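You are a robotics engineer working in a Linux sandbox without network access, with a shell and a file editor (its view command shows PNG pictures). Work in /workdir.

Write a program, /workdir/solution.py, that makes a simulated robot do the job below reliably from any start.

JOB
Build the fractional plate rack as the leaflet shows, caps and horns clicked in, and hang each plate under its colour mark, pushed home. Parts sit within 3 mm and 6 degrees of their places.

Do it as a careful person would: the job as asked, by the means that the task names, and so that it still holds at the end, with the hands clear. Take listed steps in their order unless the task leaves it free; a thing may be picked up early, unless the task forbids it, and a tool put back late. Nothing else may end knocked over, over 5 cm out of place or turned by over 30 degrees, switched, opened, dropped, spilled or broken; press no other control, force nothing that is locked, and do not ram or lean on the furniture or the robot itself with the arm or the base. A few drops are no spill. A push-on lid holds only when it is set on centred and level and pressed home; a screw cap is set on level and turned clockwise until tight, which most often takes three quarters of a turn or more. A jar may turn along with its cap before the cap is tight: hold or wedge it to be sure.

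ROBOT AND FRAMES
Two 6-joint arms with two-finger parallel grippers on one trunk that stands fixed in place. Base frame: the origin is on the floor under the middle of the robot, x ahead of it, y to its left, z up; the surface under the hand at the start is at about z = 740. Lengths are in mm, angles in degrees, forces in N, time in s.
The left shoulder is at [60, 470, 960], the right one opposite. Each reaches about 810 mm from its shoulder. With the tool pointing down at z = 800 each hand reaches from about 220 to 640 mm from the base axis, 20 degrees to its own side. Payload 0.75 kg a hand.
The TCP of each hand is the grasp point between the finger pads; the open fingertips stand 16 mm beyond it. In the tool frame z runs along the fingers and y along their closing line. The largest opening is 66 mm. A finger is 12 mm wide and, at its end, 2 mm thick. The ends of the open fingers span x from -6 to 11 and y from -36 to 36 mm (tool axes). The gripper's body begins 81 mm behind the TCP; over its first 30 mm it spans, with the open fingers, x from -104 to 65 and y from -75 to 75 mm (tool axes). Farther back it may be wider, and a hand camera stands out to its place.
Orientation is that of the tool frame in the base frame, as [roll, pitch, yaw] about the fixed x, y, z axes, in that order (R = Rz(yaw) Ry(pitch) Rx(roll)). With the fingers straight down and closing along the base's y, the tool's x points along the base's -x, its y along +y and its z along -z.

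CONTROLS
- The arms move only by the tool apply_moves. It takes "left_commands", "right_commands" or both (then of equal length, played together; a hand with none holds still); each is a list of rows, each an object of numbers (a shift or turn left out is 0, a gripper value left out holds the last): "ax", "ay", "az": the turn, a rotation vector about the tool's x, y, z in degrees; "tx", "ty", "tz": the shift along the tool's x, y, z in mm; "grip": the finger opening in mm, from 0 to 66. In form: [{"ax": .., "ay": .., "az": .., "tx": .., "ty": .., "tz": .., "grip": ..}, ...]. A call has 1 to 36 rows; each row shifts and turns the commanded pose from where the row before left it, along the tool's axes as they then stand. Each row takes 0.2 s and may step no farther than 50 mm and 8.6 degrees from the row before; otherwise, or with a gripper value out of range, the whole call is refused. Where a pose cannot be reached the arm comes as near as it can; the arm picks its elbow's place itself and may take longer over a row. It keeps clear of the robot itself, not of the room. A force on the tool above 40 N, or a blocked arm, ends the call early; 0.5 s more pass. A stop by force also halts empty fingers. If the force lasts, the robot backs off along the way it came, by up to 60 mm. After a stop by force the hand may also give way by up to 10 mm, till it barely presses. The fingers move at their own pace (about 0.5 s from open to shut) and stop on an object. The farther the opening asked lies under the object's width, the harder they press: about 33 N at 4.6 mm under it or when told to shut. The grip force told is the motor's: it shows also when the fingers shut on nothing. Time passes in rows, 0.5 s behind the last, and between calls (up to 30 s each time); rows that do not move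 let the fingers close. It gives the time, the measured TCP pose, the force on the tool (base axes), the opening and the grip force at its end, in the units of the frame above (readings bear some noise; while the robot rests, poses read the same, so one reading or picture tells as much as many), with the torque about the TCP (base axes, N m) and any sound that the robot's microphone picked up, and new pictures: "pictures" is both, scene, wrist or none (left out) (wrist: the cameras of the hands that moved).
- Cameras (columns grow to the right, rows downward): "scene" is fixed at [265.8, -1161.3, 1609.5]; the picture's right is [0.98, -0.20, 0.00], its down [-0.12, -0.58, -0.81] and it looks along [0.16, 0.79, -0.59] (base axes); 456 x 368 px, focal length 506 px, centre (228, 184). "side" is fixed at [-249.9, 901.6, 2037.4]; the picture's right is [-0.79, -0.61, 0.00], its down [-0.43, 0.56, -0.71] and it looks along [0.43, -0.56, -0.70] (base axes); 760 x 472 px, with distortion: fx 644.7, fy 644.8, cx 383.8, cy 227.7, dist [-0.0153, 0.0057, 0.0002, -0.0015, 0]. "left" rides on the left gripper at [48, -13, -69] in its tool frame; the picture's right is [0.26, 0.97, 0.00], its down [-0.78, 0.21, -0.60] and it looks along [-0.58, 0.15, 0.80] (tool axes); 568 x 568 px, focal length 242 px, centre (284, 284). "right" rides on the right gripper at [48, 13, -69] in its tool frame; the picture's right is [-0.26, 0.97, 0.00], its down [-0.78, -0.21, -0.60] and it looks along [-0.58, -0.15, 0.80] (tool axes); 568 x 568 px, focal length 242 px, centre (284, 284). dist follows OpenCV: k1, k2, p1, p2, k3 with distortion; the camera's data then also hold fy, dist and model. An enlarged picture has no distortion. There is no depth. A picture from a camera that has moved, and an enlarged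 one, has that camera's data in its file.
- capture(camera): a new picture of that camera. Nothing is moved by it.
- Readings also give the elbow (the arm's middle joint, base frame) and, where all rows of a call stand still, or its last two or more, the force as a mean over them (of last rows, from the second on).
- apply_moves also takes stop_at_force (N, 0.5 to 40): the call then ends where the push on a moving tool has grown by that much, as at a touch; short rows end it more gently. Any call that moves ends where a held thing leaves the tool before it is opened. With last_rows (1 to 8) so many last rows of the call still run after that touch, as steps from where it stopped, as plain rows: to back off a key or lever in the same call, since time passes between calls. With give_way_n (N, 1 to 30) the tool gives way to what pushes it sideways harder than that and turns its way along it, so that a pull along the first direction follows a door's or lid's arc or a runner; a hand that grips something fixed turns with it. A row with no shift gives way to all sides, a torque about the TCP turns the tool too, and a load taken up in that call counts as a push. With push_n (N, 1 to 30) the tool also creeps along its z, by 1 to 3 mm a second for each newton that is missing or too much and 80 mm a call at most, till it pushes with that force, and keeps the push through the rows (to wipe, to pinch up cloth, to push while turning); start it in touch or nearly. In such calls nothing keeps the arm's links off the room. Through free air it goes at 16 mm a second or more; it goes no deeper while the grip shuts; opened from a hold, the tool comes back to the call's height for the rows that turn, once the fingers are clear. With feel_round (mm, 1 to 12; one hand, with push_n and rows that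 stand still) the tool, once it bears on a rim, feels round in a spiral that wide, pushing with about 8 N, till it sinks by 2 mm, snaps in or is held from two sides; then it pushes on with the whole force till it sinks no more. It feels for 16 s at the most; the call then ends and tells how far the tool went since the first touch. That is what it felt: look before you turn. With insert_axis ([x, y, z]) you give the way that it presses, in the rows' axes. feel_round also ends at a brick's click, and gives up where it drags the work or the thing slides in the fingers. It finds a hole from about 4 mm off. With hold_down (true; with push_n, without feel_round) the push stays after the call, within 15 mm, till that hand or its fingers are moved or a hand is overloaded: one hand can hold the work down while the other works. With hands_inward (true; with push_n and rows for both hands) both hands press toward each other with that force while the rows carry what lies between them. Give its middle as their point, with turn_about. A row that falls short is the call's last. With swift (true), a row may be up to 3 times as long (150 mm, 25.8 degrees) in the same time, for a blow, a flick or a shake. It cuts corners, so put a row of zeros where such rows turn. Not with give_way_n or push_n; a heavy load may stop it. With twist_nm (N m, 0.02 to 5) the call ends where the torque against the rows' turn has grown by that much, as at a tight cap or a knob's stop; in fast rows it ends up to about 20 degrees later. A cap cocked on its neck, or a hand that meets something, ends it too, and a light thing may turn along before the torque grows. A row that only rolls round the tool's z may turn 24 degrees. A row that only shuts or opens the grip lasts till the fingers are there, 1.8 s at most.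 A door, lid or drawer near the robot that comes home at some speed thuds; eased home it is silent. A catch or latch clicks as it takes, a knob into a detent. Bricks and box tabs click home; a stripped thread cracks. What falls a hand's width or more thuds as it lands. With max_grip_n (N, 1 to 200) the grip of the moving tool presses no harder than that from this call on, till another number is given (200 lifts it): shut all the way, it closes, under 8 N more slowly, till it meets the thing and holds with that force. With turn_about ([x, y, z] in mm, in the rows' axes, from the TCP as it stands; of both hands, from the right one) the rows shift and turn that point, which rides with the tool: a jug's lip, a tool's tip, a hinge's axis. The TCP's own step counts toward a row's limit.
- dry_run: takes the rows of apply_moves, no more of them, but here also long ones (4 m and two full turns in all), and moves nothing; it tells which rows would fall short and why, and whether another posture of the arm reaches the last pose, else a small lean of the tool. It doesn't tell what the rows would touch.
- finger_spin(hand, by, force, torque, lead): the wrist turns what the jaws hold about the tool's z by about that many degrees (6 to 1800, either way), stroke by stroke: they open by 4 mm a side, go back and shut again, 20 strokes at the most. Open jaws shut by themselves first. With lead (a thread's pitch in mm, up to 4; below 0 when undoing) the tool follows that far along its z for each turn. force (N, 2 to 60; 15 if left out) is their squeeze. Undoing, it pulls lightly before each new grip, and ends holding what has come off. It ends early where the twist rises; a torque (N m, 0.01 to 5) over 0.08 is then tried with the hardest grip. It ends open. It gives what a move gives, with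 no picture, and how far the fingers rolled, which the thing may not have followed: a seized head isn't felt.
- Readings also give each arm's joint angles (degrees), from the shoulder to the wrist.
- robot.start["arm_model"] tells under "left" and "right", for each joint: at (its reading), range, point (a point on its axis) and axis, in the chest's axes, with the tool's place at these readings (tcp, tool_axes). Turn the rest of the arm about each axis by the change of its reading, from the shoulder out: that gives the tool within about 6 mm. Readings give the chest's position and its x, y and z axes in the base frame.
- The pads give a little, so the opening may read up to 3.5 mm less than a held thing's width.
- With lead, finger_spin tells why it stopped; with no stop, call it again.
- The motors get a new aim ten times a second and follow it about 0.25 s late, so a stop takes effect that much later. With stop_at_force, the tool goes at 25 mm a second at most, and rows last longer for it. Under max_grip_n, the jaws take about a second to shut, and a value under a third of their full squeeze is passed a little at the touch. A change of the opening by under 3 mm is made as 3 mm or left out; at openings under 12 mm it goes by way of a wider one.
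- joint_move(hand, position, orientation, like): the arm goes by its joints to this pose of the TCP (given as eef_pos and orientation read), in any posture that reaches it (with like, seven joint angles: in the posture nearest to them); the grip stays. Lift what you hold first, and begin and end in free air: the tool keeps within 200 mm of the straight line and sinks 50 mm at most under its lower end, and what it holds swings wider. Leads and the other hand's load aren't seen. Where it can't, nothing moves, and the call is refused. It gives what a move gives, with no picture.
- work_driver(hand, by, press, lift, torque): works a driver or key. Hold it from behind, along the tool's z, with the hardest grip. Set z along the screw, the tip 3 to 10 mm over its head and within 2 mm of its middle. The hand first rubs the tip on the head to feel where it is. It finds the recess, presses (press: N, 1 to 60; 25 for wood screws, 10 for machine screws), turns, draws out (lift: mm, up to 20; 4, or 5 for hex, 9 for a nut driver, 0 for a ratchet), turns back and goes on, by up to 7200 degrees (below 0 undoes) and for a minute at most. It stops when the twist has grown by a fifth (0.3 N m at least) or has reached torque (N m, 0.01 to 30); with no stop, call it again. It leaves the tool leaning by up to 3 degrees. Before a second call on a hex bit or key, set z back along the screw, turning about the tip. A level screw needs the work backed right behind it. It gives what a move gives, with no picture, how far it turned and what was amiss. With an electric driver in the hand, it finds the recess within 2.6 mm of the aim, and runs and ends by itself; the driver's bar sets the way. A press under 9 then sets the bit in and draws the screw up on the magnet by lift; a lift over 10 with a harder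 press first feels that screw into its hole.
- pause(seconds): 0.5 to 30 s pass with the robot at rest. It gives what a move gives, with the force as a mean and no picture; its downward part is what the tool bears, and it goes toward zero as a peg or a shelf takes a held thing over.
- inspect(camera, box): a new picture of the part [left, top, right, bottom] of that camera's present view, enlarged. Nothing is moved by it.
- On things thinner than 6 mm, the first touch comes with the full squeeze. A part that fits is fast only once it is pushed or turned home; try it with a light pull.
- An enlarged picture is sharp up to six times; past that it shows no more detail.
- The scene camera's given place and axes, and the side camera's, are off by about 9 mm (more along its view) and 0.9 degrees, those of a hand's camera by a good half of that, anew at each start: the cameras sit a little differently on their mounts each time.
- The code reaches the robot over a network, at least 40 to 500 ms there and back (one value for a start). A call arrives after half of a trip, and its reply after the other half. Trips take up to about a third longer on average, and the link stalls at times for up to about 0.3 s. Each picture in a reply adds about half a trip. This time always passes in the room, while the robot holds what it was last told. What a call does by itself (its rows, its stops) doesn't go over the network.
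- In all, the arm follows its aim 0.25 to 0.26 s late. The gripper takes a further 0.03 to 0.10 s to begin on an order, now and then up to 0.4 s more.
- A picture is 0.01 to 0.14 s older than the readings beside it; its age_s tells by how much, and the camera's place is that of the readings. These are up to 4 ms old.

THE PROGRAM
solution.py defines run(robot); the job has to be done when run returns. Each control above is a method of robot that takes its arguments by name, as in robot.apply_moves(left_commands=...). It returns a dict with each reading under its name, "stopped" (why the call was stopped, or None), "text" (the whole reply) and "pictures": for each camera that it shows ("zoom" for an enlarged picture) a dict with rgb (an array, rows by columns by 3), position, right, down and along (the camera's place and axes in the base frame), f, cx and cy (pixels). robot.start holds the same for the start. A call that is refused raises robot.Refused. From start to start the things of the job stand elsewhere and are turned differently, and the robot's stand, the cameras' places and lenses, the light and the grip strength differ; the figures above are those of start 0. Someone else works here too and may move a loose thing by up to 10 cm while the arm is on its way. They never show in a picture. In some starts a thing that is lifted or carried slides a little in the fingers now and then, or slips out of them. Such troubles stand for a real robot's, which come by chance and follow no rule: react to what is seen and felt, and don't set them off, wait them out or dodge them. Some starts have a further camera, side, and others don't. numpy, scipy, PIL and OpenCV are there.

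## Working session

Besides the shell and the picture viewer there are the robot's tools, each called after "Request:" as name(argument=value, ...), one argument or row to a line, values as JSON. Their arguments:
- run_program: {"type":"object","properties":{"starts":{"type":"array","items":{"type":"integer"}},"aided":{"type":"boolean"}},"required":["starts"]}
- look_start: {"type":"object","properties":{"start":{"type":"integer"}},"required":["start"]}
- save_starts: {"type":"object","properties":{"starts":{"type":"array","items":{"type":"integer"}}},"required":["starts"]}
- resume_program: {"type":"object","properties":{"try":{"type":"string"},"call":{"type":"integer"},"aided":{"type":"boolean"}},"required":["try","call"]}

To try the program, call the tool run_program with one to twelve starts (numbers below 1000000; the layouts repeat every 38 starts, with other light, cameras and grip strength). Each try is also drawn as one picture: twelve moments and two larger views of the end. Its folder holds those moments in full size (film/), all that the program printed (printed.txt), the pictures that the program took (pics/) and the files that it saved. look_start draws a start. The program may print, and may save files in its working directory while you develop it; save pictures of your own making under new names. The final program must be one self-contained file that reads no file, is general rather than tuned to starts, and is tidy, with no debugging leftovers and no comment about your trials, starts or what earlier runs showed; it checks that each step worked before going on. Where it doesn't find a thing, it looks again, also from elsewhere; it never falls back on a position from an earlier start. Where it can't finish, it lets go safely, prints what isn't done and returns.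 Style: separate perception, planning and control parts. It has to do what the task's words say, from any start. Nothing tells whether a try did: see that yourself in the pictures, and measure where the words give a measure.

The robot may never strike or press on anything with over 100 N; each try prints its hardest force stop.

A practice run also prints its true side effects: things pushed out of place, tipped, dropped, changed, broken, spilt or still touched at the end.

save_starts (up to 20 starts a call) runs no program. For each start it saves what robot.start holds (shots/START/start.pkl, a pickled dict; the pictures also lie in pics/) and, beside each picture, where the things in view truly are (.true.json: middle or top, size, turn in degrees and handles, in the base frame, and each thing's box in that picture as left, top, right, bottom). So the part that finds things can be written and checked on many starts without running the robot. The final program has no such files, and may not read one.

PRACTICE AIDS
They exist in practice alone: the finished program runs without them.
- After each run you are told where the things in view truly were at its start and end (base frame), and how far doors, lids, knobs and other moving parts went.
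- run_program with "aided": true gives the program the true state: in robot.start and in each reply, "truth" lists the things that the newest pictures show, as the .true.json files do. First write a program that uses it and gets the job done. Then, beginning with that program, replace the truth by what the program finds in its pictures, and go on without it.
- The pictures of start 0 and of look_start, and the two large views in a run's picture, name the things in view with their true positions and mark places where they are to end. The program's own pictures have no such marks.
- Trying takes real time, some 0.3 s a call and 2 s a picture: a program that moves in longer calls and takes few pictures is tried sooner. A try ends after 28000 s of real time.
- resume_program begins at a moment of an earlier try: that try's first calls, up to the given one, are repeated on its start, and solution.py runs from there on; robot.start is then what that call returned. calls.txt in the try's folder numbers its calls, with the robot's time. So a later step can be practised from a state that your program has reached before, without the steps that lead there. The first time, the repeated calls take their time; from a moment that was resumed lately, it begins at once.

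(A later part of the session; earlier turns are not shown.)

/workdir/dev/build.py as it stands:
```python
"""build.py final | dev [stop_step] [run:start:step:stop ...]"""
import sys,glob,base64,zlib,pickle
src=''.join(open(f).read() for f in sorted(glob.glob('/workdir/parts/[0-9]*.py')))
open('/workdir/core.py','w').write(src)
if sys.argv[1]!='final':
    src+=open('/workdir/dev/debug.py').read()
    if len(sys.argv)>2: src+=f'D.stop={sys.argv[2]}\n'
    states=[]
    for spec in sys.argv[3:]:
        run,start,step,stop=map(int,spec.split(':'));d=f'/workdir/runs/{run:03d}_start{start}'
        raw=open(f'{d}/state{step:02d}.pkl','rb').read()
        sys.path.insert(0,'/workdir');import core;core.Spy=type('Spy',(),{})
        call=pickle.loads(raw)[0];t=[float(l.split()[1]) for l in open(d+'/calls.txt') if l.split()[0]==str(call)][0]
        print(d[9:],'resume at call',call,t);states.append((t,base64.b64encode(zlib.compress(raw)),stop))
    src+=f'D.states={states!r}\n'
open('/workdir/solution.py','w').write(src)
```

```bash
cd /workdir && cat parts/80_job.py
```

```text
# ======================================================================================
# The job: the leaflet's steps
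# ======================================================================================

class Step:
    """One part to be brought to its seat.  The subclasses say where that is and how the part goes in.

    `inserted`: the part sits in its guides.  `short`: it has yet to be pushed home there.
    """

    kind, clicks, shoves = None, False, False
    NEAR, TILT = 1.8, 4 * DEG
    SHORTFALLS, PLAY = (0, 5, 10), (2, 3)

    def __init__(self, worker, name):
        self.worker, self.name = worker, name
        self.part = self.origin = self.arm = None
        self.inserted = self.short = False
        self.snaps = np.inf

    @property
    def done(self):
        return bool(self.part and self.part.built)

    @property
    def clicked(self):
        return self.clicks and self.worker.link.heard['snap'] > self.snaps

    @property
    def frame(self):
        return self.worker.scene.base.pose

    def direction(self, axis):
        return self.frame[:3, :3] @ axis

    def own_seat(self):
        """The seat, turned as the part lies."""
        return most_alike(self.kind, self.seat, self.part.pose)

    def offset(self):
        """How far the part lies from its seat, along the rack's axes, and by how much it is turned."""
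        way = difference(self.part.pose, self.own_seat())
        return way[:3] @ self.frame[:3, :3], np.linalg.norm(way[3:])

    def spares(self):
        return [part for part in self.worker.scene.parts if part.kind == self.kind and not part.built]

    def fetch(self):
        """Gets a fitting part into a hand that can put it in; gives the plan for that."""
        worker = self.worker
        for _ in range(3):
            if not (self.part and worker.holder(self.part)):
                self.part, plan = worker.planner.picking(self.spares(), self.place)
                self.origin = self.part.pose
                worker.pick_up(self.part, plan)
            arm = worker.holder(self.part)
            plan = worker.planner.placing(arm, self.place)
            if plan.arm:
                return plan
            (worker.hand_over if self.kind in ROUND else worker.put_down)(arm, self.place)
        raise Trouble(f'the {self.kind} cannot be brought to its place')

    def put_in(self):
        """Fetches the part and inserts it; one that has not gone in is drawn back, one that has clicked never is."""
        worker, plan = self.worker, self.fetch()
        self.arm, watcher = plan.arm, worker.carry(plan, self.place)
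        self.snaps = worker.link.heard['snap']
        try:
            self.insert(self.arm, watcher)
        except Trouble:
            if not self.clicked:
                self.back_out()
                raise
        self.inserted, self.short = True, self.kind in RINGS
        if self.arm.held:
            worker.let_go(self.arm)

    def back_out(self):
        place, arm = self.place, self.arm
        if arm.held:
            out, start = -unit(place.way_in), place.pose[:3, 3] - place.way_in
            arm.line(shifted(arm.tool, max((start - self.part.position) @ out, 0) * out))

    def attempt(self):
        """Goes on with the step from where it stands, and looks whether the part is then in its seat."""
        if not self.inserted:
            self.put_in()
        if self.short:
            self.arm, self.short = self.press(), False
        self.check()

    def check(self):
        worker, part = self.worker, self.part
        watcher = worker.watch(self.arm, part, self.seat)
        if self.shoves:
            worker.sight.follow_rack()
        part.pose = self.own_seat()
        if not worker.sight.locate(part, self.nearly_seated(), worker.views_of(part, self.arm, watcher),
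                                   spread(*self.PLAY)):
            raise Missing(f'the {self.kind} is not to be seen in its place')
        if self.is_seated():
            part.pose, part.built, part.firm = self.own_seat(), True, True
        elif self.clicks:
            raise Missing(f'the {self.kind} is not in its seat')
        self.short = not part.built

    def is_seated(self):
        shift, turn = self.offset()
        return np.linalg.norm(shift) < self.NEAR and turn < self.TILT

    def nearly_seated(self):
        return [shifted(self.own_seat(), -back * unit(self.place.way_in)) for back in self.SHORTFALLS]

    def recover(self):
        """Finds out where the rack and the part are after a trouble."""
        worker, part = self.worker, self.part
        worker.sight.follow_rack()
        if part and not worker.holder(part):
            worker.find(part, [guess for guess in (self.origin, *self.nearly_seated())
                               if np.linalg.norm(guess[:2, 3] - part.position[:2]) < 50])
            self.inserted = self.arm is not None and self.is_inserted()
            self.short = self.inserted and not self.clicks

    def is_inserted(self):
        if self.clicks:
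            return self.clicked and self.is_seated()
        (shift, turn), inward = self.offset(), unit(self.place.way_in) @ self.frame[:3, :3]
        return (np.linalg.norm(np.cross(shift, inward)) < 5 and -shift @ inward < self.SHORTFALLS[-1] + 2
                and turn < 25 * DEG)

    def lead(self, arm, *poses):
        """Leads the held part slowly through some poses, in which it may touch the rack."""
        arm.line(*(self.worker.tool_for(arm, goal) for goal in poses), pace=0.2, touching=True)


class PanelStep(Step):
    """The panel slides down between the posts."""

    kind = 'panel'
    CORNERS = np.array([(0, s * PANEL_HALF, 0) for s in SIDES])
    NEAR, SHORTFALLS = 2.5, (0, 5, 10, 25, 40)

    @property
    def seat(self):
        return self.frame @ pose([0, 0, BASE_TOP])

    @property
    def place(self):
        return Place(self.seat, -(POST_TOP - BASE_TOP + 16) * EZ)

    def insert(self, arm, watcher):
        """One corner goes in first and finds its post's web, which leaves all the play for the other."""
        end = np.sign(SHOULDERS[arm.side][1])

        def slanted(first, second, gap):
            tilt = rot(EX * end * (first - second) / (2 * PANEL_HALF))
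            return self.frame @ pose([0, end * (1 - gap), POST_TOP + (first + second) / 2], tilt)

        self.worker.line_up(arm, watcher, slanted(5, 20, 4), -EZ, self.CORNERS, 1.3)
        self.lead(arm, slanted(-6, 9, 4), slanted(-6, 9, -0.5))
        self.lead(arm, slanted(-7, 3, -0.5))
        self.lead(arm, slanted(-12, -6, -0.5), slanted(-22, -22, 0.5))
        self.worker.measure_load(arm, watcher)
        if apply(arm.held.pose, self.CORNERS)[:, 2].max() > TABLE_Z + POST_TOP - 8:
            raise Trouble('the panel has caught on a post')
        self.lead(arm, shifted(self.seat, -2 * EZ))

    def press(self):
        top = apply(self.seat, PANEL_HEIGHT * EZ)
        way_in = -(self.offset()[0][2] + 15) * EZ
        return self.worker.press(self.part, self.seat, touches([(0, top)], -EZ, 140), way_in)


class ClickStep(Step):
    """A part that clicks in.  It is pushed by the hand that holds it, since fingertips would dig into it."""

    clicks = True

    def push_again(self):
        """Takes hold of the part in its seat and pushes it, in case it has come loose there."""
        worker, part = self.worker, self.part
        plan = worker.planner.transfer(part, [self.place._replace(pose=part.pose, play=APPROACH_PLAY)])
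        if plan.arm:
            worker.grasp(part, plan)
            try:
                self.push_home(plan.arm)
            finally:
                worker.let_go(plan.arm)


class CapStep(ClickStep):
    """A cap goes astride a post and clicks."""

    kind = 'cap'
    FEET = np.array([(s * 12.5, 0, CAP_TOP - CAP_HEIGHT) for s in SIDES])
    NEAR, TILT, FORCES = 3.0, 8 * DEG, (20, 24, 28)

    def __init__(self, worker, name, y):
        super().__init__(worker, name)
        self.y = y

    @property
    def seat(self):
        return self.frame @ pose([0, self.y, POST_TOP + 1])

    @property
    def place(self):
        return Place(self.seat, -28 * EZ)

    def spares(self):
        """Caps lie anywhere on the table, so one may have yet to be found."""
        if not super().spares():
            cap = Part('cap', np.eye(4))
            self.worker.find(cap)
            self.worker.scene.parts.append(cap)
        return super().spares()

    def slanted(self, tilt, gap, height):
        """The pose that has the near leg's foot some way before the post and above its top."""
        foot = pose([-POST_HALF - gap, self.y, POST_TOP + height], rot(-tilt * DEG * EY))
        return self.frame @ foot @ pose(-self.FEET[0])

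    def insert(self, arm, watcher):
        """The near leg goes down first and finds the post, which leaves all the play for the far one."""
        self.worker.line_up(arm, watcher, self.slanted(18, 3.5, 4), -EZ, self.FEET, 1.5)
        self.lead(arm, self.slanted(18, 3.5, -4.5), self.slanted(18, -1.5, -4.5))
        self.lead(arm, self.slanted(8, -1.5, -5.5), self.slanted(0, 1, -8))
        for force in self.FORCES:
            self.worker.measure_load(arm, watcher)
            if self.offset()[0][2] > 6:
                raise Trouble('the cap has caught on the post')
            self.centre(arm)
            arm.push(self.part.position, -EZ, [force])
            if self.clicked:
                return
        raise Trouble('the cap has not clicked in')

    def push_home(self, arm):
        arm.push(self.part.position, -EZ, self.FORCES)

    def centre(self, arm):
        """Sets the cap down on the middle of the post, since nothing guides it along the panel."""
        aim = shifted(self.seat, -0.5 * EZ)
        for _ in range(5):
            self.lead(arm, shifted(aim, 4 * EZ), aim)
            aside = self.offset()[0][1]
            if abs(aside) < 0.8:
                return
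            aim = shifted(aim, self.direction(-0.5 * aside * EY))


class HornStep(ClickStep):
    """A horn's peg goes into a hole of the panel and clicks, while the other hand keeps the rack from sliding."""

    kind, shoves = 'horn', True
    ENDS = np.array([(-HORN_LENGTH / 4, 0, 0), (HORN_LENGTH / 2 + PEG_LENGTH, 0, 0)])
    NEAR, TILT, FORCES = 3.0, 6 * DEG, (17, 21, 25, 29, 33)
    WIDEST, DOWNWARD = 475.0, 3.5
    PECKS = ((1, 0), (3.5, 0), (1, 2.5), (1, -2.5), (-2, 0))

    def __init__(self, worker, name, mark):
        super().__init__(worker, name)
        self.y = MARKS[mark]

    @property
    def seat(self):
        return self.frame @ pose([PANEL_FACE - HORN_LENGTH / 2, self.y, BASE_TOP + HOLE_HEIGHT])

    @property
    def place(self):
        """An arm's waist can only push the horn home if that lies not too far to its side."""
        sides = [side for side, shoulder in SHOULDERS.items() if abs(self.seat[1, 3] - shoulder[1]) < self.WIDEST]
        return Place(self.seat, self.direction((PEG_LENGTH + 16) * EX), sides=sides)

    def spots(self):
        """Where the rack can be held down: best near the horn and on the panel, which might else lift a cap."""
        def row(x, z, reach, cost):
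            return [(cost + abs(y - 1.6 * self.y) / 25, apply(self.frame, [x, y, z])) for y in range(-reach, reach + 1, 30)]

        scene = self.worker.scene
        return {scene.base: row(-68, BASE_TOP, 180, 6), scene.panel: row(0, BASE_TOP + PANEL_HEIGHT, 135, 0)}

    def before_hole(self, arm, gap, aside, up):
        """The pose that has the peg's tip some way before the panel, toward the arm's side, and up."""
        return shifted(self.seat, self.direction([-PEG_LENGTH - gap, aside * np.sign(SHOULDERS[arm.side][1]), up]))

    def insert(self, arm, watcher):
        self.worker.line_up(arm, watcher, self.before_hole(arm, 4, *self.PECKS[0]), self.direction(EX), self.ENDS, 1.2)
        self.push_home(arm, self.feel_in)
        if not self.clicked:
            raise Trouble('the horn has not clicked in')

    def push_home(self, arm, lead_in=None):
        with self.worker.holding_down(arm, self.spots()) as steady:
            if lead_in:
                lead_in(arm)
            arm.push(apply(self.part.pose, HORN_LENGTH / 2 * EX), self.direction(EX), self.FORCES, steady, self.DOWNWARD)

    def feel_in(self, arm):
        """Leads the peg into its hole; where it bears on the rim, tries again a little to each side.

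        An arm that is held up gives way from its own side, so it is on that side that the rim guides the peg in.
        """
        inward, ends = self.direction(EX), apply(arm.hold, self.ENDS)
        for peck in self.PECKS:
            start = self.worker.tool_for(arm, self.before_hole(arm, 4, *peck))
            if arm.miss(start, inward, ends) > 1.5:
                arm.settle(start, inward, 1.2, ends)
            self.lead(arm, self.before_hole(arm, -3, *peck), self.seat)
            if self.offset()[0][0] > 4 - PEG_LENGTH:
                return
        raise Trouble('the horn has caught on its way in')


class RingStep(Step):
    """A bumper or a plate is hung on a horn, in front of what hangs there, and pushed home."""

    SHORTFALLS = (-4, 0, 4, 9, 14, 20, 26, 32, 38)
    PLAY = ([2, 0.8, 0.8], [0.1, 1.5, 2])

    def __init__(self, worker, name, kind, mark, stack):
        super().__init__(worker, name)
        self.kind, self.ring, self.y = kind, RINGS[kind], MARKS[mark]
        self.free = HORN_LENGTH - stack
        self.hung = min(self.ring.thickness + 8, self.free - 13)

    def on_horn(self, past, above=0.0):
        """The pose that has the ring's far face some way past the horn's nose."""
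        return self.frame @ pose([PANEL_FACE - HORN_LENGTH + past - self.ring.thickness / 2, self.y,
                                  BASE_TOP + HOLE_HEIGHT + above])

    def past(self):
        return self.free + self.offset()[0][0]

    @property
    def seat(self):
        return self.on_horn(self.free, HORN_RADIUS - self.ring.bore)

    @property
    def place(self):
        return Place(self.on_horn(self.hung), self.direction((self.hung + 12) * EX))

    def insert(self, arm, watcher):
        """The ring goes on by short stages, so that it presses but lightly if it catches."""
        self.worker.line_up(arm, watcher, self.threading(arm, -4), self.direction(EX), np.zeros((1, 3)), 1.2)
        for past in np.r_[np.linspace(4, self.hung + 1, 3), self.hung + 5]:
            self.lead(arm, self.threading(arm, past))
            if self.past() > self.hung - 2:
                self.lead(arm, self.on_horn(self.past(), HORN_RADIUS - self.ring.bore))
                return
            if self.past() < past - 7:
                break
        raise Trouble(f'the {self.kind} has caught on the horn')

    def threading(self, arm, past):
        """The pose some way on the horn in which the ring slides best.

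        It keeps the fingertips off the horn.  The ring is also held toward the arm's side and up,
        since friction then bends the arm so as to ease it; on the other side it would lock.
        """
        tips = apply(arm.tool, np.linspace(*FINGER[:2], 5)) - self.part.position
        axis = self.part.pose[:3, 0]
        inmost = min(tips - np.outer(tips @ axis, axis), key=np.linalg.norm)
        easing = np.interp(past, [0, 12], [1.3, 3.0]) * unit([0, np.sign(SHOULDERS[arm.side][1]), 0.5])
        return shifted(self.on_horn(past), easing + unit(inmost) * max(self.ring.bore - np.linalg.norm(inmost), 0) / 2)

    def is_seated(self):
        (deep, _, _), turn = self.offset()
        return deep > -self.NEAR and turn < self.TILT

    def press(self):
        way_in = self.direction((self.free - self.past() + 10) * EX)
        face = self.on_horn(self.free - self.ring.thickness / 2)
        return self.worker.press(self.part, self.own_seat(), touches_along_horn(face), way_in)


class Job:
    """The leaflet's steps in their order."""

    TRIES = 8

    def __init__(self, worker):
        self.worker = worker
        self.steps = [PanelStep(worker, 'the panel')]
        self.steps += [CapStep(worker, f'the {side} cap', y) for side, y in (('left', POST_Y), ('right', -POST_Y))]
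        self.outermost = self.steps[1:]
        self.steps += [HornStep(worker, f'the horn under the {mark} mark', mark)
                       for mark in ('white', 'orange', 'teal')]
        self.steps += [RingStep(worker, f'the bumper under the {mark} mark', 'bumper', mark, 0) for mark in MARKS]
        for mark, count in (('orange', 4), ('teal', 4), ('white', 2)):
            self.steps += [RingStep(worker, f'{mark} plate {k + 1}', mark, mark,
                                    RINGS['bumper'].thickness + k * RINGS[mark].thickness) for k in range(count)]
            self.outermost.append(self.steps[-1])

    def prepare(self):
        """Finds the kit, the panel, the leaflet, and those of the caps that are in view."""
        worker = self.worker
        worker.survey()
        worker.find(worker.scene.panel)
        views = worker.sight.overview()
        worker.sight.find_leaflet(views)
        for _ in range(2):
            cap = Part('cap', np.eye(4))
            if worker.sight.search(cap, views):
                worker.scene.parts.append(cap)

    def do(self, step, troubled=False):
        for _ in range(self.TRIES):
            try:
                if troubled:
                    step.recover()
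                    troubled = False
                step.attempt()
                if step.done:
                    return
            except Trouble as trouble:
                print(f'{step.name}: {trouble}')
                troubled = True
        raise Trouble(f'{step.name} could not be put in')

    def review(self, steps):
        """Looks whether the parts of some finished steps are still in their seats, and puts back those that are not."""
        for step in steps:
            step.part.built = step.part.firm = False
            step.arm = self.worker.arms['right' if step.seat[1, 3] > 0 else 'left']
            self.do(step)

    def refasten(self, near):
        """If a part has been heard to pop out, pushes one after the other, the likeliest first, till one clicks."""
        heard, steps = self.worker.link.heard, [step for step in self.steps if step.clicks and step.done]
        steps.sort(key=lambda step: (step.kind != 'cap', np.linalg.norm(step.seat[:3, 3] - near)))
        if heard['snap'] - heard['pop'] < len(steps):
            for step in steps:
                if heard['snap'] - heard['pop'] < len(steps):
                    with suppress(Trouble):
                        step.push_again()
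            self.review(steps)
        heard['pop'] = heard['snap'] - len(steps)

    def build(self):
        for step in self.steps:
            if not step.done:
                self.do(step)
                self.refasten(step.seat[:3, 3])
        self.review(self.outermost)

    def leave(self):
        """Puts down what is still in a hand, and takes the hands clear of the rack."""
        worker = self.worker
        for step in self.steps:
            for _ in range(3):
                if step.part and worker.holder(step.part):
                    with suppress(Trouble):
                        worker.put_back(worker.holder(step.part), step.origin)
        if worker.planner and not any(arm.held for arm in worker.arms.values()):
            with suppress(Trouble):
                worker.stand_back()


def run(robot):
    job = Job(Worker(robot))
    try:
        job.prepare()
        job.build()
    except Trouble as trouble:
        print(f'Stopped: {trouble}.')
    job.leave()
    undone = [step.name for step in job.steps if not step.done]
    print('Not done: ' + ', '.join(undone) + '.' if undone else 'The rack is built and every plate hangs in its place.')
```

```bash
cd /workdir && ./py dev/build.py dev 19 && cat dev/debug.py && cat dev/stats.py && cat dev/lg
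```

```text
# ---------------- development only ----------------
import pickle, base64, sys, io, time, traceback, types
np.set_printoptions(precision=1, suppress=True, linewidth=250)
class D: dump=True; fits=[]; calls=0; n=0; t=0; worker=None; truth=[]; robot=None; stop=None; state=None; save=True
_out=open('log.txt','a');_print=print
def print(*a): _print(*a,file=_out,flush=True)
def log(*a): print(f'[{D.calls} {D.t:.0f}s]',*a)
def dd(x): return np.asarray(x)*[1,1,1,57.3,57.3,57.3]
class Spy:
    class Refused(Exception): pass
    def __init__(s,r): s.r=r;s.start=r.start
    def __getattr__(s,n):
        if n.startswith('__') or n=='r': raise AttributeError(n)
        f=getattr(s.r,n)
        def g(**k):
            rep=f(**k);D.calls+=1;D.t=rep.get('time_s',D.t)
            if rep.get('truth'): D.truth=rep['truth']
            if n=='apply_moves':
                extra=[l for l in rep['text'].split('\n') if not l.startswith(('left_','right_','chest','time_s','right joints','left joints','truth','stops so far'))]
                if extra: log('   TEXT',' | '.join(extra)[:400])
            return rep
        return g
    def __getstate__(s): return {}
def kit(p):
    return inverse(D.worker.scene.fixtures[1].pose)@p
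def truth_of(part):
    if not D.truth or D.worker.scene is None: return ''
    y0=min((-120,-70,-20,30),key=lambda y:abs(y-D.worker.scene.fixtures[1].pose[1,3]));c=apply(kit(part.pose),[0,0,50] if part.kind=='panel' else [0,0,-3.5] if part.kind=='cap' else [0,0,0])
    L=[t for t in D.truth if part.kind in t['name'] and part.kind!='leaflet']
    if not L: return ''
    t=min(L,key=lambda t:np.linalg.norm(np.array(t['centre'])-[490,y0,740]-c));return f"err {c-(np.array(t['centre'])-[490,y0,740])} yaw {t.get('yaw')} tilt {t.get('tilt')}"
def shot(fit,name):
    if not D.save: return
    ims=[]
    for e in fit.edges:
        im=np.ascontiguousarray((255*(e.picture.rgb[:,:,::-1]/255.)**.75).astype(np.uint8))
        for p,k in zip(e.pixels,e.agreement()): cv2.circle(im,(int((p[0]-.5)*16),int((p[1]-.5)*16)),14,(0,255,0) if k>.4 else (0,0,255),-1,cv2.LINE_AA,4)
        if im.shape[0]==im.shape[1]: im=im[::-1,::-1]
        ims.append(cv2.resize(im,(im.shape[1]*568//im.shape[0],568)))
    cv2.imwrite(f'd{D.calls:03d}_{name}.jpg',np.hstack(ims))
def wrap(cls,name,after=None,before=None):
    f=getattr(cls,name)
    def g(s,*a,**k):
        b=before(s,*a,**k) if before else None
        r=f(s,*a,**k)
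        if after: after(s,r,b,*a,**k)
        return r
    setattr(cls,name,g)
_fi=Fit.__init__
def _init(s,*a,**k): _fi(s,*a,**k);s.bodies=[b.at(b.pose) for b in s.bodies];D.fit=s;D.fits=D.fits[-40:]+[s]
Fit.__init__=_init
def a_bear(s,r,b,name,view,*a):
    f=D.fit;log(f'   bear {name} q{f.quality:.2f}/{f.support:.0f} {dd(f.twist)}'+('' if r else ' BAD'))
    if not r: shot(f,'bear')
wrap(Sight,'_take_bearings',a_bear)
def a_meas(s,r,b,part,views,*a,**k):
    f=D.fit;P=kit(f.pose);log(f'   meas {part.kind} q{f.quality:.2f}/{f.support:.0f} d{dd(f.twist)} sd{np.sqrt(np.diag(f.covariance))[:3]} at {P[:3,3]} r{rotvec(P)/DEG}',truth_of(part),'' if r else 'BAD');shot(f,part.kind)
    arm=D.worker.holder(part)
    if arm and part.kind in RINGS: log('   tip radii',np.linalg.norm(apply(inverse(part.pose)@arm.tool,np.array(FINGER[:2]))[:,1:],axis=1))
    if D.dump: pickle.dump((part,views,a,k,s.scene,D.truth),open(f'view{D.calls:03d}.pkl','wb'))
    if D.save and not r: pickle.dump((part,views,a,k,s.scene),open(f'bad{D.calls:03d}.pkl','wb'))
def a_loc(s,r,b,part,guesses,views,*a,**k):
    fits=D.fits[-len(guesses):];D.fit=max(fits,key=lambda fit:(fit.good,fit.score-.5*fit.support))
    if len(guesses)>1: log('   guesses',*[f'{f.score-.5*f.support:.0f}@{kit(f.pose)[0,3]:.1f},{kit(f.pose)[2,3]:.0f}' for f in fits[:9]]);a_meas(s,r,b,part,views,*a,**k)
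wrap(Sight,'locate',a_loc)
wrap(Sight,'find_eye',lambda s,r,b,arm:log('eye',arm.side,round(D.fit.quality,2),dd(D.fit.twist)))
wrap(Sight,'find_kit',lambda s,r,b:log('kit',r and (s.scene.base.pose[:3,3],rotvec(s.scene.base.pose)/DEG)))
def all_truth(kind):
    y0=min((-120,-70,-20,30),key=lambda y:abs(y-D.worker.scene.frame[1,3]))
    return [((np.array(t['centre'])-[490,y0,740]).astype(int).tolist(),t.get('yaw'),t.get('tilt')) for t in D.truth if kind in t['name']]
def b_search(s,part,views):
    log('search for',part.kind,all_truth(part.kind))
    if D.calls>30: pickle.dump((part,views,s.scene,D.truth),open(f'search{D.calls:03d}.pkl','wb'))
wrap(Sight,'search',lambda s,r,b,part,*a,**k:log('search',part.kind,r),b_search)
def a_follow(s,r,b,*legs,touching=False,**k):
    path=legs[-1]
    e=difference(s.tool,s.calibration.tool(path[-1]));log(f'  {s.side[0]} {"touch" if touching else "move"} {np.linalg.norm(s.tool[:3,3]-b):.0f} err {dd(e)} dq{((s.q-path[-1])/DEG*100).round().astype(int)} F{s.force} g{s.opening}')
wrap(Arm,'follow',a_follow,lambda s,*a,**k:s.tool[:3,3])
wrap(Arm,'grip',lambda s,r,b,o:log(f'  {s.side[0]} grip {o} -> {s.opening} {s.reply[s.side+"_grasp_force"]}N'))
_call=Arm._call
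def call(s,rows,**k):
    T=s.tool;r=_call(s,rows,**k)
    if D.push is not None: log(f'  {s.side[0]} push {D.push:.0f} moved {dd(difference(s.tool,T))} F{s.force} g{s.opening}');D.push=None
    return r
Arm._call=call;D.push=None
wrap(Arm,'exert',None,lambda s,p,*f:setattr(D,'push',np.linalg.norm(f,axis=1).max()))
def show_plan(what,t):
    if t.arm: log(f' {what} {t.cost:.1f} {t.arm.side} w{t.grasp.width}',*[f'q{(t.arm.calibration.joints(T)/DEG).round().astype(int)} z{T[:3,2]}' for T in t.tools])
    else: log(what,'none')
wrap(Worker,'grasp',None,lambda s,part,plan:show_plan('grasp '+part.kind,plan))
wrap(Worker,'carry',None,lambda s,plan,place:show_plan('carry',plan))
wrap(Worker,'_touch',None,lambda s,r,w:log(' touch plan',r[0].side,apply(kit(r[1]),TIP),r[1][:3,2],r[1][:3,0],'q',(r[0].calibration.joints(r[1])/DEG).round().astype(int)))
_so=slide_of
def slide_of(*a,**k): D.slide=r=_so(*a,**k);return r
def a_rack(s,r,b):
    P=kit(s.scene.base.pose);log(f' rack q{D.slide[2]:.2f} sure {D.slide[1]:.1f} d{dd(D.slide[0])} at',P[:3,3],rotvec(P)/DEG,'' if r else 'BAD')
wrap(Sight,'follow_rack',a_rack)
wrap(ClickStep,'push_again',None,lambda s:log('=== PUSH AGAIN',s.name))
wrap(Job,'review',None,lambda s,st:log('=== REVIEW',len(st)))
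class Stop(BaseException): pass
def b_do(s,step,**k):
    k=s.steps.index(step);log('=== STEP',k,step.name)
    s.worker.link.start=None
    for a in s.worker.arms.values(): a.reply=None
    pickle.dump((D.calls,k,s),open(f'state{k:02d}.pkl','wb'))
    if D.stop is not None and k>=D.stop: raise Stop
wrap(Job,'do',None,b_do)
def _gs(s): return {k:v for k,v in s.__dict__.items() if k!='shades'}
Picture.__getstate__=_gs
_wi=Worker.__init__
def wi(s,r): D.worker=s;_wi(s,r)
Worker.__init__=wi
_mod=types.ModuleType('core');_mod.__dict__.update({k:v for k,v in globals().items() if not k.startswith('__')});sys.modules['core']=_mod
for _k,_v in list(globals().items()):
    if isinstance(_v,type) and _v.__module__==globals().get('__name__'): _v.__module__='core'
_run=run
def run(robot):
    spy=Spy(robot);Spy.Refused=robot.Refused
    try:
        if robot.start['time_s']==0: return _run(spy)
        import zlib
        state=min(D.states,key=lambda e:abs(e[0]-robot.start['time_s']));D.stop=state[2]
        D.calls,k,rack=pickle.loads(zlib.decompress(base64.b64decode(state[1])));D.worker=w=rack.worker;w.link.robot=spy
        resume(rack,k)
    except Stop: log('stopped for practice')
    except Exception as e: traceback.print_exc(file=_out);_print('CRASH',repr(e)[:150],D.calls)
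    finally: log('cpu',round(time.process_time()))
def resume(rack,k):
    try: rack.build()
    except Trouble as e: print('Stopped',e)
    rack.leave()
import sys,re,glob
for d in sorted(glob.glob(f'/workdir/runs/{int(sys.argv[1]):03d}_start*'),key=lambda d:int(d.split('start')[1])):
    L=open(d+'/log.txt').read().split('\n');out=[];call=0;notes=[];steps=[];pushes=[];k=-1;minq=[]
    for l in L:
        m=re.match(r'\[(\d+) ',l)
        if m: call=int(m[1])
        if '=== STEP' in l: k=int(l.split()[4]);steps.append(call);last=0
        m=re.search(r' push (\d+) moved',l)
        if m and pushes and pushes[-1].endswith('?'): pushes[-1]=pushes[-1][:-1]+m[1]
        if 'heard: snap' in l: pushes.append(f'{k}:?')
        elif 'TEXT' in l: notes.append(f'{call}/{k} '+re.sub(r'\(the readings.*|; the commanded.*|, approached as far as the arm can','',l.split('TEXT')[1].strip())[:110])
        if l and not l.startswith(('[',' ','Traceback')): notes.append(f'{call}/{k} '+l[:110])
        if 'touch plan' in l and k in(0,1,2): notes.append(f'{call}/{k} fingertip press')
        if l.endswith('BAD') and 'rack' not in l: notes.append(f'{call}/{k} '+' '.join(l.split()[2:5])+' BAD')
        if 'search for' in l and k>=0: notes.append(f'{call}/{k} '+l.split('] ',1)[1][:200])
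    steps.append(call)
    print('##',d.split('/')[-1],'calls',steps[0],[b-a for a,b in zip(steps,steps[1:])],'snaps',*pushes)
    prev=None
    for n in notes:
        t=n.split(' ',1)[1]
        if t!=prev: print('   ',n)
        prev=t
#!/bin/bash
# lg run from_call to_call : compact log
d=$(ls -d /workdir/runs/$(printf %03d $1)_* | head -1); [ -n "$4" ] && d=/workdir/runs/$(printf %03d $1)_start$4
awk -v a=$2 -v b=$3 '{if(match($0,/^\[[0-9]+/)) n=substr($0,2,RLENGTH-1)+0; if(n>=a&&n<=b) print}' $d/log.txt | grep -v 'bear .*\]$' | grep -v 'TEXT stops so far' | grep -E '^(\[|core|[A-Za-z])' | grep -v '^Traceback' | sed -E 's/ +/ /g; s/\[ /[/g; s/ \]/]/g; s/ dq\[[^]]*\]//; s/\| stops so far.*//; s/ sd\[[^]]*\]//; s/^\[([0-9]+) [0-9]+s\]/\1/' | cut -c1-230
```

Request:
run_program(
  starts=[2,10,6,34,9,101,14,23],
  aided=true,
)

```text
start 2: the program ran to its end; ended at 1305 s after 673 calls; force stops 0; side effects: none; picture: runs/032_start2/film.png
truly, at the start (base frame, mm): plywood back panel middle [595.0, -20.0, 796.0], turned -90.0 degrees; rubber bumper middle [415.0, -412.0, 779.0], turned -90.0 degrees; orange eighth-kilo plate middle [415.0, 243.0, 788.0], turned -90.0 degrees; orange eighth-kilo plate middle [487.0, 243.0, 788.0], turned -90.0 degrees; orange eighth-kilo plate middle [451.0, 363.0, 788.0], turned -90.0 degrees; orange eighth-kilo plate middle [523.0, 363.0, 788.0], turned -90.0 degrees; rubber bumper middle [451.0, -412.0, 779.0], turned -90.0 degrees; teal quarter-kilo plate middle [451.0, 242.0, 792.0], turned -90.0 degrees; teal quarter-kilo plate middle [559.0, 242.0, 792.0], turned -90.0 degrees; teal quarter-kilo plate middle [415.0, 362.0, 792.0], turned -90.0 degrees; teal quarter-kilo plate middle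 [559.0, 362.0, 792.0], turned -90.0 degrees; rubber bumper middle [487.0, -411.0, 779.0], turned -90.0 degrees; white half-kilo plate middle [523.0, 242.0, 796.0], turned -90.0 degrees; white half-kilo plate middle [487.0, 362.0, 796.0], turned -90.0 degrees; channel cap middle [327.0, -202.0, 747.0], turned 48.0 degrees; channel cap middle [484.0, -283.0, 747.0], turned 16.0 degrees
truly, at the end (base frame, mm): plywood back panel middle [490.0, -19.0, 802.0], turned -90.0 degrees; rubber bumper middle [480.0, 93.0, 807.0], turned -89.0 degrees; orange eighth-kilo plate middle [474.0, 92.0, 806.0], turned -90.0 degrees; orange eighth-kilo plate middle [470.0, 92.0, 806.0], turned -90.0 degrees; orange eighth-kilo plate middle [466.0, 92.0, 806.0], turned -90.0 degrees; orange eighth-kilo plate middle [462.0, 92.0, 806.0], turned -90.0 degrees; rubber bumper middle [480.0, -19.0, 807.0], turned -90.0 degrees; teal quarter-kilo plate middle [473.0, -19.0, 806.0], turned -90.0 degrees; teal quarter-kilo plate middle [455.0, -19.0, 806.0], turned 89.0 degrees; teal quarter-kilo plate middle [467.0, -19.0, 806.0], turned -90.0 degrees; teal quarter-kilo plate middle [461.0, -19.0, 806.0], turned -90.0 degrees; rubber bumper middle [480.0, -131.0, 807.0], turned -90.0 degrees; white half-kilo plate middle [471.0, -131.0, 806.0], turned -90.0 degrees; white half-kilo plate middle [461.0, -131.0, 806.0], turned -91.0 degrees; channel cap middle [490.0, -187.0, 850.0], turned 90.0 degrees; channel cap middle [490.0, 147.0, 850.0], turned 89.0 degrees

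start 10: the program ran to its end; ended at 637 s after 370 calls; force stops 0; side effects: none; picture: runs/032_start10/film.png
truly, at the start (base frame, mm): plywood back panel middle [595.0, 30.0, 796.0], turned -90.0 degrees; rubber bumper middle [415.0, -362.0, 779.0], turned -90.0 degrees; orange eighth-kilo plate middle [415.0, 293.0, 788.0], turned -90.0 degrees; orange eighth-kilo plate middle [487.0, 293.0, 788.0], turned -90.0 degrees; orange eighth-kilo plate middle [451.0, 413.0, 788.0], turned -90.0 degrees; orange eighth-kilo plate middle [523.0, 413.0, 788.0], turned -90.0 degrees; rubber bumper middle [451.0, -362.0, 779.0], turned -90.0 degrees; teal quarter-kilo plate middle [451.0, 292.0, 792.0], turned -90.0 degrees; teal quarter-kilo plate middle [559.0, 292.0, 792.0], turned -90.0 degrees; teal quarter-kilo plate middle [415.0, 412.0, 792.0], turned -90.0 degrees; teal quarter-kilo plate middle [559.0, 412.0, 792.0], turned -90.0 degrees; rubber bumper middle [487.0, -361.0, 779.0], turned -90.0 degrees; white half-kilo plate middle [523.0, 292.0, 796.0], turned -90.0 degrees; white half-kilo plate middle [487.0, 412.0, 796.0], turned -90.0 degrees; channel cap middle [325.0, -221.0, 747.0], turned 142.0 degrees; channel cap middle [429.0, -254.0, 747.0], turned -170.0 degrees
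truly, at the end (base frame, mm): plywood back panel middle [491.0, 30.0, 802.0], turned -90.0 degrees; rubber bumper middle [415.0, -362.0, 779.0], turned -90.0 degrees; orange eighth-kilo plate middle [415.0, 293.0, 788.0], turned -90.0 degrees; orange eighth-kilo plate middle [487.0, 293.0, 788.0], turned -90.0 degrees; orange eighth-kilo plate middle [451.0, 413.0, 788.0], turned -90.0 degrees; orange eighth-kilo plate middle [523.0, 413.0, 788.0], turned -90.0 degrees; rubber bumper middle [451.0, -362.0, 779.0], turned -90.0 degrees; teal quarter-kilo plate middle [451.0, 292.0, 792.0], turned -90.0 degrees; teal quarter-kilo plate middle [559.0, 292.0, 792.0], turned -90.0 degrees; teal quarter-kilo plate middle [415.0, 412.0, 792.0], turned -90.0 degrees; teal quarter-kilo plate middle [559.0, 412.0, 792.0], turned -90.0 degrees; rubber bumper middle [487.0, -361.0, 779.0], turned -90.0 degrees; white half-kilo plate middle [523.0, 292.0, 796.0], turned -90.0 degrees; white half-kilo plate middle [487.0, 412.0, 796.0], turned -90.0 degrees; channel cap middle [490.0, -137.0, 850.0], turned -90.0 degrees; channel cap middle [493.0, 197.0, 850.0], turned -91.0 degrees

start 6: the program ran to its end; ended at 1240 s after 674 calls; force stops 0; side effects: none; picture: runs/032_start6/film.png
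truly, at the start (base frame, mm): plywood back panel middle [595.0, -20.0, 796.0], turned -90.0 degrees; rubber bumper middle [415.0, -412.0, 779.0], turned -90.0 degrees; orange eighth-kilo plate middle [415.0, 243.0, 788.0], turned -90.0 degrees; orange eighth-kilo plate middle [487.0, 243.0, 788.0], turned -90.0 degrees; orange eighth-kilo plate middle [451.0, 363.0, 788.0], turned -90.0 degrees; orange eighth-kilo plate middle [523.0, 363.0, 788.0], turned -90.0 degrees; rubber bumper middle [451.0, -412.0, 779.0], turned -90.0 degrees; teal quarter-kilo plate middle [451.0, 242.0, 792.0], turned -90.0 degrees; teal quarter-kilo plate middle [559.0, 242.0, 792.0], turned -90.0 degrees; teal quarter-kilo plate middle [415.0, 362.0, 792.0], turned -90.0 degrees; teal quarter-kilo plate middle [559.0, 362.0, 792.0], turned -90.0 degrees; rubber bumper middle [487.0, -412.0, 779.0], turned -90.0 degrees; white half-kilo plate middle [523.0, 242.0, 796.0], turned -90.0 degrees; white half-kilo plate middle [487.0, 362.0, 796.0], turned -90.0 degrees; channel cap middle [686.0, -204.0, 747.0], turned -134.0 degrees; channel cap middle [535.0, -505.0, 747.0], turned 17.0 degrees
truly, at the end (base frame, mm): plywood back panel middle [490.0, -20.0, 802.0], turned -90.0 degrees; rubber bumper middle [480.0, 92.0, 807.0], turned -89.0 degrees; orange eighth-kilo plate middle [474.0, 92.0, 806.0], turned -90.0 degrees; orange eighth-kilo plate middle [470.0, 92.0, 806.0], turned -90.0 degrees; orange eighth-kilo plate middle [466.0, 92.0, 806.0], turned -90.0 degrees; orange eighth-kilo plate middle [462.0, 92.0, 806.0], turned -90.0 degrees; rubber bumper middle [480.0, -20.0, 807.0], turned 91.0 degrees; teal quarter-kilo plate middle [473.0, -19.0, 806.0], turned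 -90.0 degrees; teal quarter-kilo plate middle [467.0, -20.0, 806.0], turned -90.0 degrees; teal quarter-kilo plate middle [461.0, -20.0, 806.0], turned -90.0 degrees; teal quarter-kilo plate middle [455.0, -20.0, 806.0], turned -90.0 degrees; rubber bumper middle [480.0, -132.0, 807.0], turned -90.0 degrees; white half-kilo plate middle [471.0, -131.0, 806.0], turned -90.0 degrees; white half-kilo plate middle [461.0, -132.0, 806.0], turned -91.0 degrees; channel cap middle [490.0, -187.0, 850.0], turned -91.0 degrees; channel cap middle [490.0, 147.0, 850.0], turned 89.0 degrees

start 34: the program ran to its end; ended at 1355 s after 734 calls; force stops 0; side effects: none; picture: runs/032_start34/film.png
truly, at the start (base frame, mm): plywood back panel middle [539.0, -19.0, 782.0], turned -90.0 degrees; rubber bumper middle [415.0, -412.0, 779.0], turned -90.0 degrees; orange eighth-kilo plate middle [415.0, 243.0, 788.0], turned -90.0 degrees; orange eighth-kilo plate middle [487.0, 243.0, 788.0], turned -90.0 degrees; orange eighth-kilo plate middle [451.0, 363.0, 788.0], turned -90.0 degrees; orange eighth-kilo plate middle [523.0, 363.0, 788.0], turned -90.0 degrees; rubber bumper middle [451.0, -412.0, 779.0], turned -90.0 degrees; teal quarter-kilo plate middle [451.0, 242.0, 792.0], turned -90.0 degrees; teal quarter-kilo plate middle [559.0, 242.0, 792.0], turned -90.0 degrees; teal quarter-kilo plate middle [415.0, 362.0, 792.0], turned -90.0 degrees; teal quarter-kilo plate middle [559.0, 362.0, 792.0], turned -90.0 degrees; rubber bumper middle [487.0, -412.0, 779.0], turned -90.0 degrees; white half-kilo plate middle [523.0, 242.0, 796.0], turned -90.0 degrees; white half-kilo plate middle [487.0, 362.0, 796.0], turned -90.0 degrees; channel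 cap middle [706.0, -288.0, 747.0], turned 134.0 degrees; channel cap middle [622.0, -506.0, 747.0], turned 37.0 degrees
truly, at the end (base frame, mm): plywood back panel middle [491.0, -20.0, 802.0], turned -90.0 degrees; rubber bumper middle [480.0, 92.0, 807.0], turned -89.0 degrees; orange eighth-kilo plate middle [474.0, 92.0, 806.0], turned -90.0 degrees; orange eighth-kilo plate middle [470.0, 92.0, 806.0], turned -90.0 degrees; orange eighth-kilo plate middle [466.0, 92.0, 806.0], turned -90.0 degrees; orange eighth-kilo plate middle [462.0, 92.0, 806.0], turned -90.0 degrees; rubber bumper middle [480.0, -20.0, 807.0], turned -89.0 degrees; teal quarter-kilo plate middle [473.0, -19.0, 806.0], turned -90.0 degrees; teal quarter-kilo plate middle [461.0, -20.0, 806.0], turned -90.0 degrees; teal quarter-kilo plate middle [467.0, -20.0, 806.0], turned -90.0 degrees; teal quarter-kilo plate middle [455.0, -20.0, 806.0], turned 90.0 degrees; rubber bumper middle [481.0, -132.0, 807.0], turned -90.0 degrees; white half-kilo plate middle [472.0, -132.0, 806.0], turned -90.0 degrees; white half-kilo plate middle [462.0, -132.0, 806.0], turned -91.0 degrees; channel cap middle [491.0, -187.0, 850.0], turned 90.0 degrees; channel cap middle [490.0, 147.0, 850.0], turned 89.0 degrees

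start 9: the program ran to its end; ended at 40 s after 38 calls; force stops 0; side effects: none; picture: runs/032_start9/film.png
truly, at the start (base frame, mm): plywood back panel middle [641.0, -118.0, 790.0], turned -87.0 degrees; rubber bumper middle [415.0, -512.0, 779.0], turned -90.0 degrees; orange eighth-kilo plate middle [415.0, 143.0, 788.0], turned -90.0 degrees; orange eighth-kilo plate middle [487.0, 143.0, 788.0], turned -90.0 degrees; orange eighth-kilo plate middle [451.0, 263.0, 788.0], turned -90.0 degrees; orange eighth-kilo plate middle [523.0, 263.0, 788.0], turned -90.0 degrees; rubber bumper middle [451.0, -512.0, 779.0], turned -90.0 degrees; teal quarter-kilo plate middle [451.0, 142.0, 792.0], turned -90.0 degrees; teal quarter-kilo plate middle [559.0, 142.0, 792.0], turned -90.0 degrees; teal quarter-kilo plate middle [415.0, 262.0, 792.0], turned -90.0 degrees; teal quarter-kilo plate middle [559.0, 262.0, 792.0], turned -90.0 degrees; rubber bumper middle [487.0, -512.0, 779.0], turned -90.0 degrees; white half-kilo plate middle [523.0, 142.0, 796.0], turned -90.0 degrees; white half-kilo plate middle [487.0, 262.0, 796.0], turned -90.0 degrees; channel cap middle [365.0, -600.0, 747.0], turned -35.0 degrees; channel cap middle [385.0, -383.0, 747.0], turned 179.0 degrees
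truly, at the end (base frame, mm): plywood back panel middle [641.0, -118.0, 790.0], turned -87.0 degrees; rubber bumper middle [415.0, -512.0, 779.0], turned -90.0 degrees; orange eighth-kilo plate middle [415.0, 143.0, 788.0], turned -90.0 degrees; orange eighth-kilo plate middle [487.0, 143.0, 788.0], turned -90.0 degrees; orange eighth-kilo plate middle [451.0, 263.0, 788.0], turned -90.0 degrees; orange eighth-kilo plate middle [523.0, 263.0, 788.0], turned -90.0 degrees; rubber bumper middle [451.0, -512.0, 779.0], turned -90.0 degrees; teal quarter-kilo plate middle [451.0, 142.0, 792.0], turned -90.0 degrees; teal quarter-kilo plate middle [559.0, 142.0, 792.0], turned -90.0 degrees; teal quarter-kilo plate middle [415.0, 262.0, 792.0], turned -90.0 degrees; teal quarter-kilo plate middle [559.0, 262.0, 792.0], turned -90.0 degrees; rubber bumper middle [487.0, -512.0, 779.0], turned -90.0 degrees; white half-kilo plate middle [523.0, 142.0, 796.0], turned -90.0 degrees; white half-kilo plate middle [487.0, 262.0, 796.0], turned -90.0 degrees; channel cap middle [365.0, -600.0, 747.0], turned -35.0 degrees; channel cap middle [385.0, -383.0, 747.0], turned 179.0 degrees

start 101: the program ran to its end; ended at 1148 s after 677 calls; force stops 0; side effects: none; picture: runs/032_start101/film.png
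truly, at the start (base frame, mm): plywood back panel middle [595.0, -120.0, 796.0], turned -90.0 degrees; rubber bumper middle [415.0, -512.0, 779.0], turned -90.0 degrees; orange eighth-kilo plate middle [415.0, 143.0, 788.0], turned -90.0 degrees; orange eighth-kilo plate middle [487.0, 143.0, 788.0], turned -90.0 degrees; orange eighth-kilo plate middle [451.0, 263.0, 788.0], turned -90.0 degrees; orange eighth-kilo plate middle [523.0, 263.0, 788.0], turned -90.0 degrees; rubber bumper middle [451.0, -512.0, 779.0], turned -90.0 degrees; teal quarter-kilo plate middle [451.0, 142.0, 792.0], turned -90.0 degrees; teal quarter-kilo plate middle [559.0, 142.0, 792.0], turned -90.0 degrees; teal quarter-kilo plate middle [415.0, 262.0, 792.0], turned -90.0 degrees; teal quarter-kilo plate middle [559.0, 262.0, 792.0], turned -90.0 degrees; rubber bumper middle [487.0, -511.0, 779.0], turned -90.0 degrees; white half-kilo plate middle [523.0, 142.0, 796.0], turned -90.0 degrees; white half-kilo plate middle [487.0, 262.0, 796.0], turned -90.0 degrees; channel cap middle [357.0, -139.0, 747.0], turned 72.0 degrees; channel cap middle [603.0, -607.0, 747.0], turned -62.0 degrees
truly, at the end (base frame, mm): plywood back panel middle [490.0, -120.0, 802.0], turned -90.0 degrees; rubber bumper middle [480.0, -8.0, 807.0], turned 90.0 degrees; orange eighth-kilo plate middle [474.0, -8.0, 806.0], turned -90.0 degrees; orange eighth-kilo plate middle [470.0, -8.0, 806.0], turned -90.0 degrees; orange eighth-kilo plate middle [466.0, -8.0, 806.0], turned -90.0 degrees; orange eighth-kilo plate middle [462.0, -8.0, 806.0], turned -90.0 degrees; rubber bumper middle [480.0, -120.0, 807.0], turned 90.0 degrees; teal quarter-kilo plate middle [473.0, -120.0, 806.0], turned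 -90.0 degrees; teal quarter-kilo plate middle [461.0, -120.0, 806.0], turned -90.0 degrees; teal quarter-kilo plate middle [467.0, -120.0, 806.0], turned -91.0 degrees; teal quarter-kilo plate middle [455.0, -120.0, 806.0], turned -90.0 degrees; rubber bumper middle [480.0, -232.0, 807.0], turned 90.0 degrees; white half-kilo plate middle [461.0, -232.0, 806.0], turned -91.0 degrees; white half-kilo plate middle [471.0, -232.0, 806.0], turned 77.0 degrees; channel cap middle [490.0, 47.0, 850.0], turned 90.0 degrees; channel cap middle [490.0, -287.0, 850.0], turned 90.0 degrees

start 14: the program ran to its end; ended at 1074 s after 548 calls; force stops 0; side effects: none; picture: runs/032_start14/film.png
truly, at the start (base frame, mm): plywood back panel middle [595.0, 30.0, 796.0], turned -90.0 degrees; rubber bumper middle [415.0, -362.0, 779.0], turned -90.0 degrees; orange eighth-kilo plate middle [415.0, 293.0, 788.0], turned -90.0 degrees; orange eighth-kilo plate middle [487.0, 293.0, 788.0], turned -90.0 degrees; orange eighth-kilo plate middle [451.0, 413.0, 788.0], turned -90.0 degrees; orange eighth-kilo plate middle [523.0, 413.0, 788.0], turned -90.0 degrees; rubber bumper middle [451.0, -362.0, 779.0], turned -90.0 degrees; teal quarter-kilo plate middle [451.0, 292.0, 792.0], turned -90.0 degrees; teal quarter-kilo plate middle [559.0, 292.0, 792.0], turned -90.0 degrees; teal quarter-kilo plate middle [415.0, 412.0, 792.0], turned -90.0 degrees; teal quarter-kilo plate middle [559.0, 412.0, 792.0], turned -90.0 degrees; rubber bumper middle [487.0, -362.0, 779.0], turned -90.0 degrees; white half-kilo plate middle [523.0, 292.0, 796.0], turned -90.0 degrees; white half-kilo plate middle [487.0, 412.0, 796.0], turned -90.0 degrees; channel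 cap middle [656.0, -176.0, 747.0], turned 11.0 degrees; channel cap middle [706.0, -386.0, 747.0], turned 134.0 degrees
truly, at the end (base frame, mm): plywood back panel middle [490.0, 29.0, 802.0], turned -90.0 degrees; rubber bumper middle [480.0, 141.0, 807.0], turned -89.0 degrees; orange eighth-kilo plate middle [474.0, 141.0, 806.0], turned -90.0 degrees; orange eighth-kilo plate middle [494.0, 311.0, 787.0], turned -91.0 degrees; orange eighth-kilo plate middle [451.0, 413.0, 788.0], turned -90.0 degrees; orange eighth-kilo plate middle [523.0, 413.0, 788.0], turned -90.0 degrees; rubber bumper middle [480.0, 29.0, 807.0], turned -90.0 degrees; teal quarter-kilo plate middle [451.0, 292.0, 792.0], turned -90.0 degrees; teal quarter-kilo plate middle [559.0, 292.0, 792.0], turned -90.0 degrees; teal quarter-kilo plate middle [415.0, 412.0, 792.0], turned -90.0 degrees; teal quarter-kilo plate middle [559.0, 412.0, 792.0], turned -90.0 degrees; rubber bumper middle [480.0, -83.0, 807.0], turned -90.0 degrees; white half-kilo plate middle [523.0, 292.0, 796.0], turned -90.0 degrees; white half-kilo plate middle [487.0, 412.0, 796.0], turned -90.0 degrees; channel cap middle [490.0, -137.0, 850.0], turned 90.0 degrees; channel cap middle [490.0, 197.0, 850.0], turned 90.0 degrees

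start 23: the program ran to its end; ended at 1156 s after 709 calls; force stops 0; side effects: none; picture: runs/032_start23/film.png
truly, at the start (base frame, mm): plywood back panel middle [595.0, -70.0, 796.0], turned -90.0 degrees; rubber bumper middle [415.0, -462.0, 779.0], turned -90.0 degrees; orange eighth-kilo plate middle [415.0, 193.0, 788.0], turned -90.0 degrees; orange eighth-kilo plate middle [487.0, 193.0, 788.0], turned -90.0 degrees; orange eighth-kilo plate middle [451.0, 313.0, 788.0], turned -90.0 degrees; orange eighth-kilo plate middle [523.0, 313.0, 788.0], turned -90.0 degrees; rubber bumper middle [451.0, -462.0, 779.0], turned -90.0 degrees; teal quarter-kilo plate middle [451.0, 192.0, 792.0], turned -90.0 degrees; teal quarter-kilo plate middle [559.0, 192.0, 792.0], turned -90.0 degrees; teal quarter-kilo plate middle [415.0, 312.0, 792.0], turned -90.0 degrees; teal quarter-kilo plate middle [559.0, 312.0, 792.0], turned -90.0 degrees; rubber bumper middle [487.0, -462.0, 779.0], turned -90.0 degrees; white half-kilo plate middle [523.0, 192.0, 796.0], turned -90.0 degrees; white half-kilo plate middle [487.0, 312.0, 796.0], turned -90.0 degrees; channel cap middle [660.0, -113.0, 747.0], turned -152.0 degrees; channel cap middle [354.0, -119.0, 747.0], turned 29.0 degrees
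truly, at the end (base frame, mm): plywood back panel middle [490.0, -70.0, 802.0], turned -90.0 degrees; rubber bumper middle [480.0, 42.0, 807.0], turned 91.0 degrees; orange eighth-kilo plate middle [474.0, 42.0, 806.0], turned -90.0 degrees; orange eighth-kilo plate middle [470.0, 42.0, 806.0], turned -90.0 degrees; orange eighth-kilo plate middle [466.0, 42.0, 806.0], turned -90.0 degrees; orange eighth-kilo plate middle [463.0, 42.0, 806.0], turned -90.0 degrees; rubber bumper middle [480.0, -70.0, 807.0], turned 90.0 degrees; teal quarter-kilo plate middle [473.0, -70.0, 806.0], turned -90.0 degrees; teal quarter-kilo plate middle [461.0, -70.0, 806.0], turned -90.0 degrees; teal quarter-kilo plate middle [467.0, -70.0, 806.0], turned -90.0 degrees; teal quarter-kilo plate middle [455.0, -70.0, 806.0], turned -90.0 degrees; rubber bumper middle [480.0, -182.0, 807.0], turned 90.0 degrees; white half-kilo plate middle [461.0, -182.0, 806.0], turned -91.0 degrees; white half-kilo plate middle [471.0, -182.0, 806.0], turned 72.0 degrees; channel cap middle [490.0, -237.0, 850.0], turned -90.0 degrees; channel cap middle [490.0, 97.0, 850.0], turned 90.0 degrees
```

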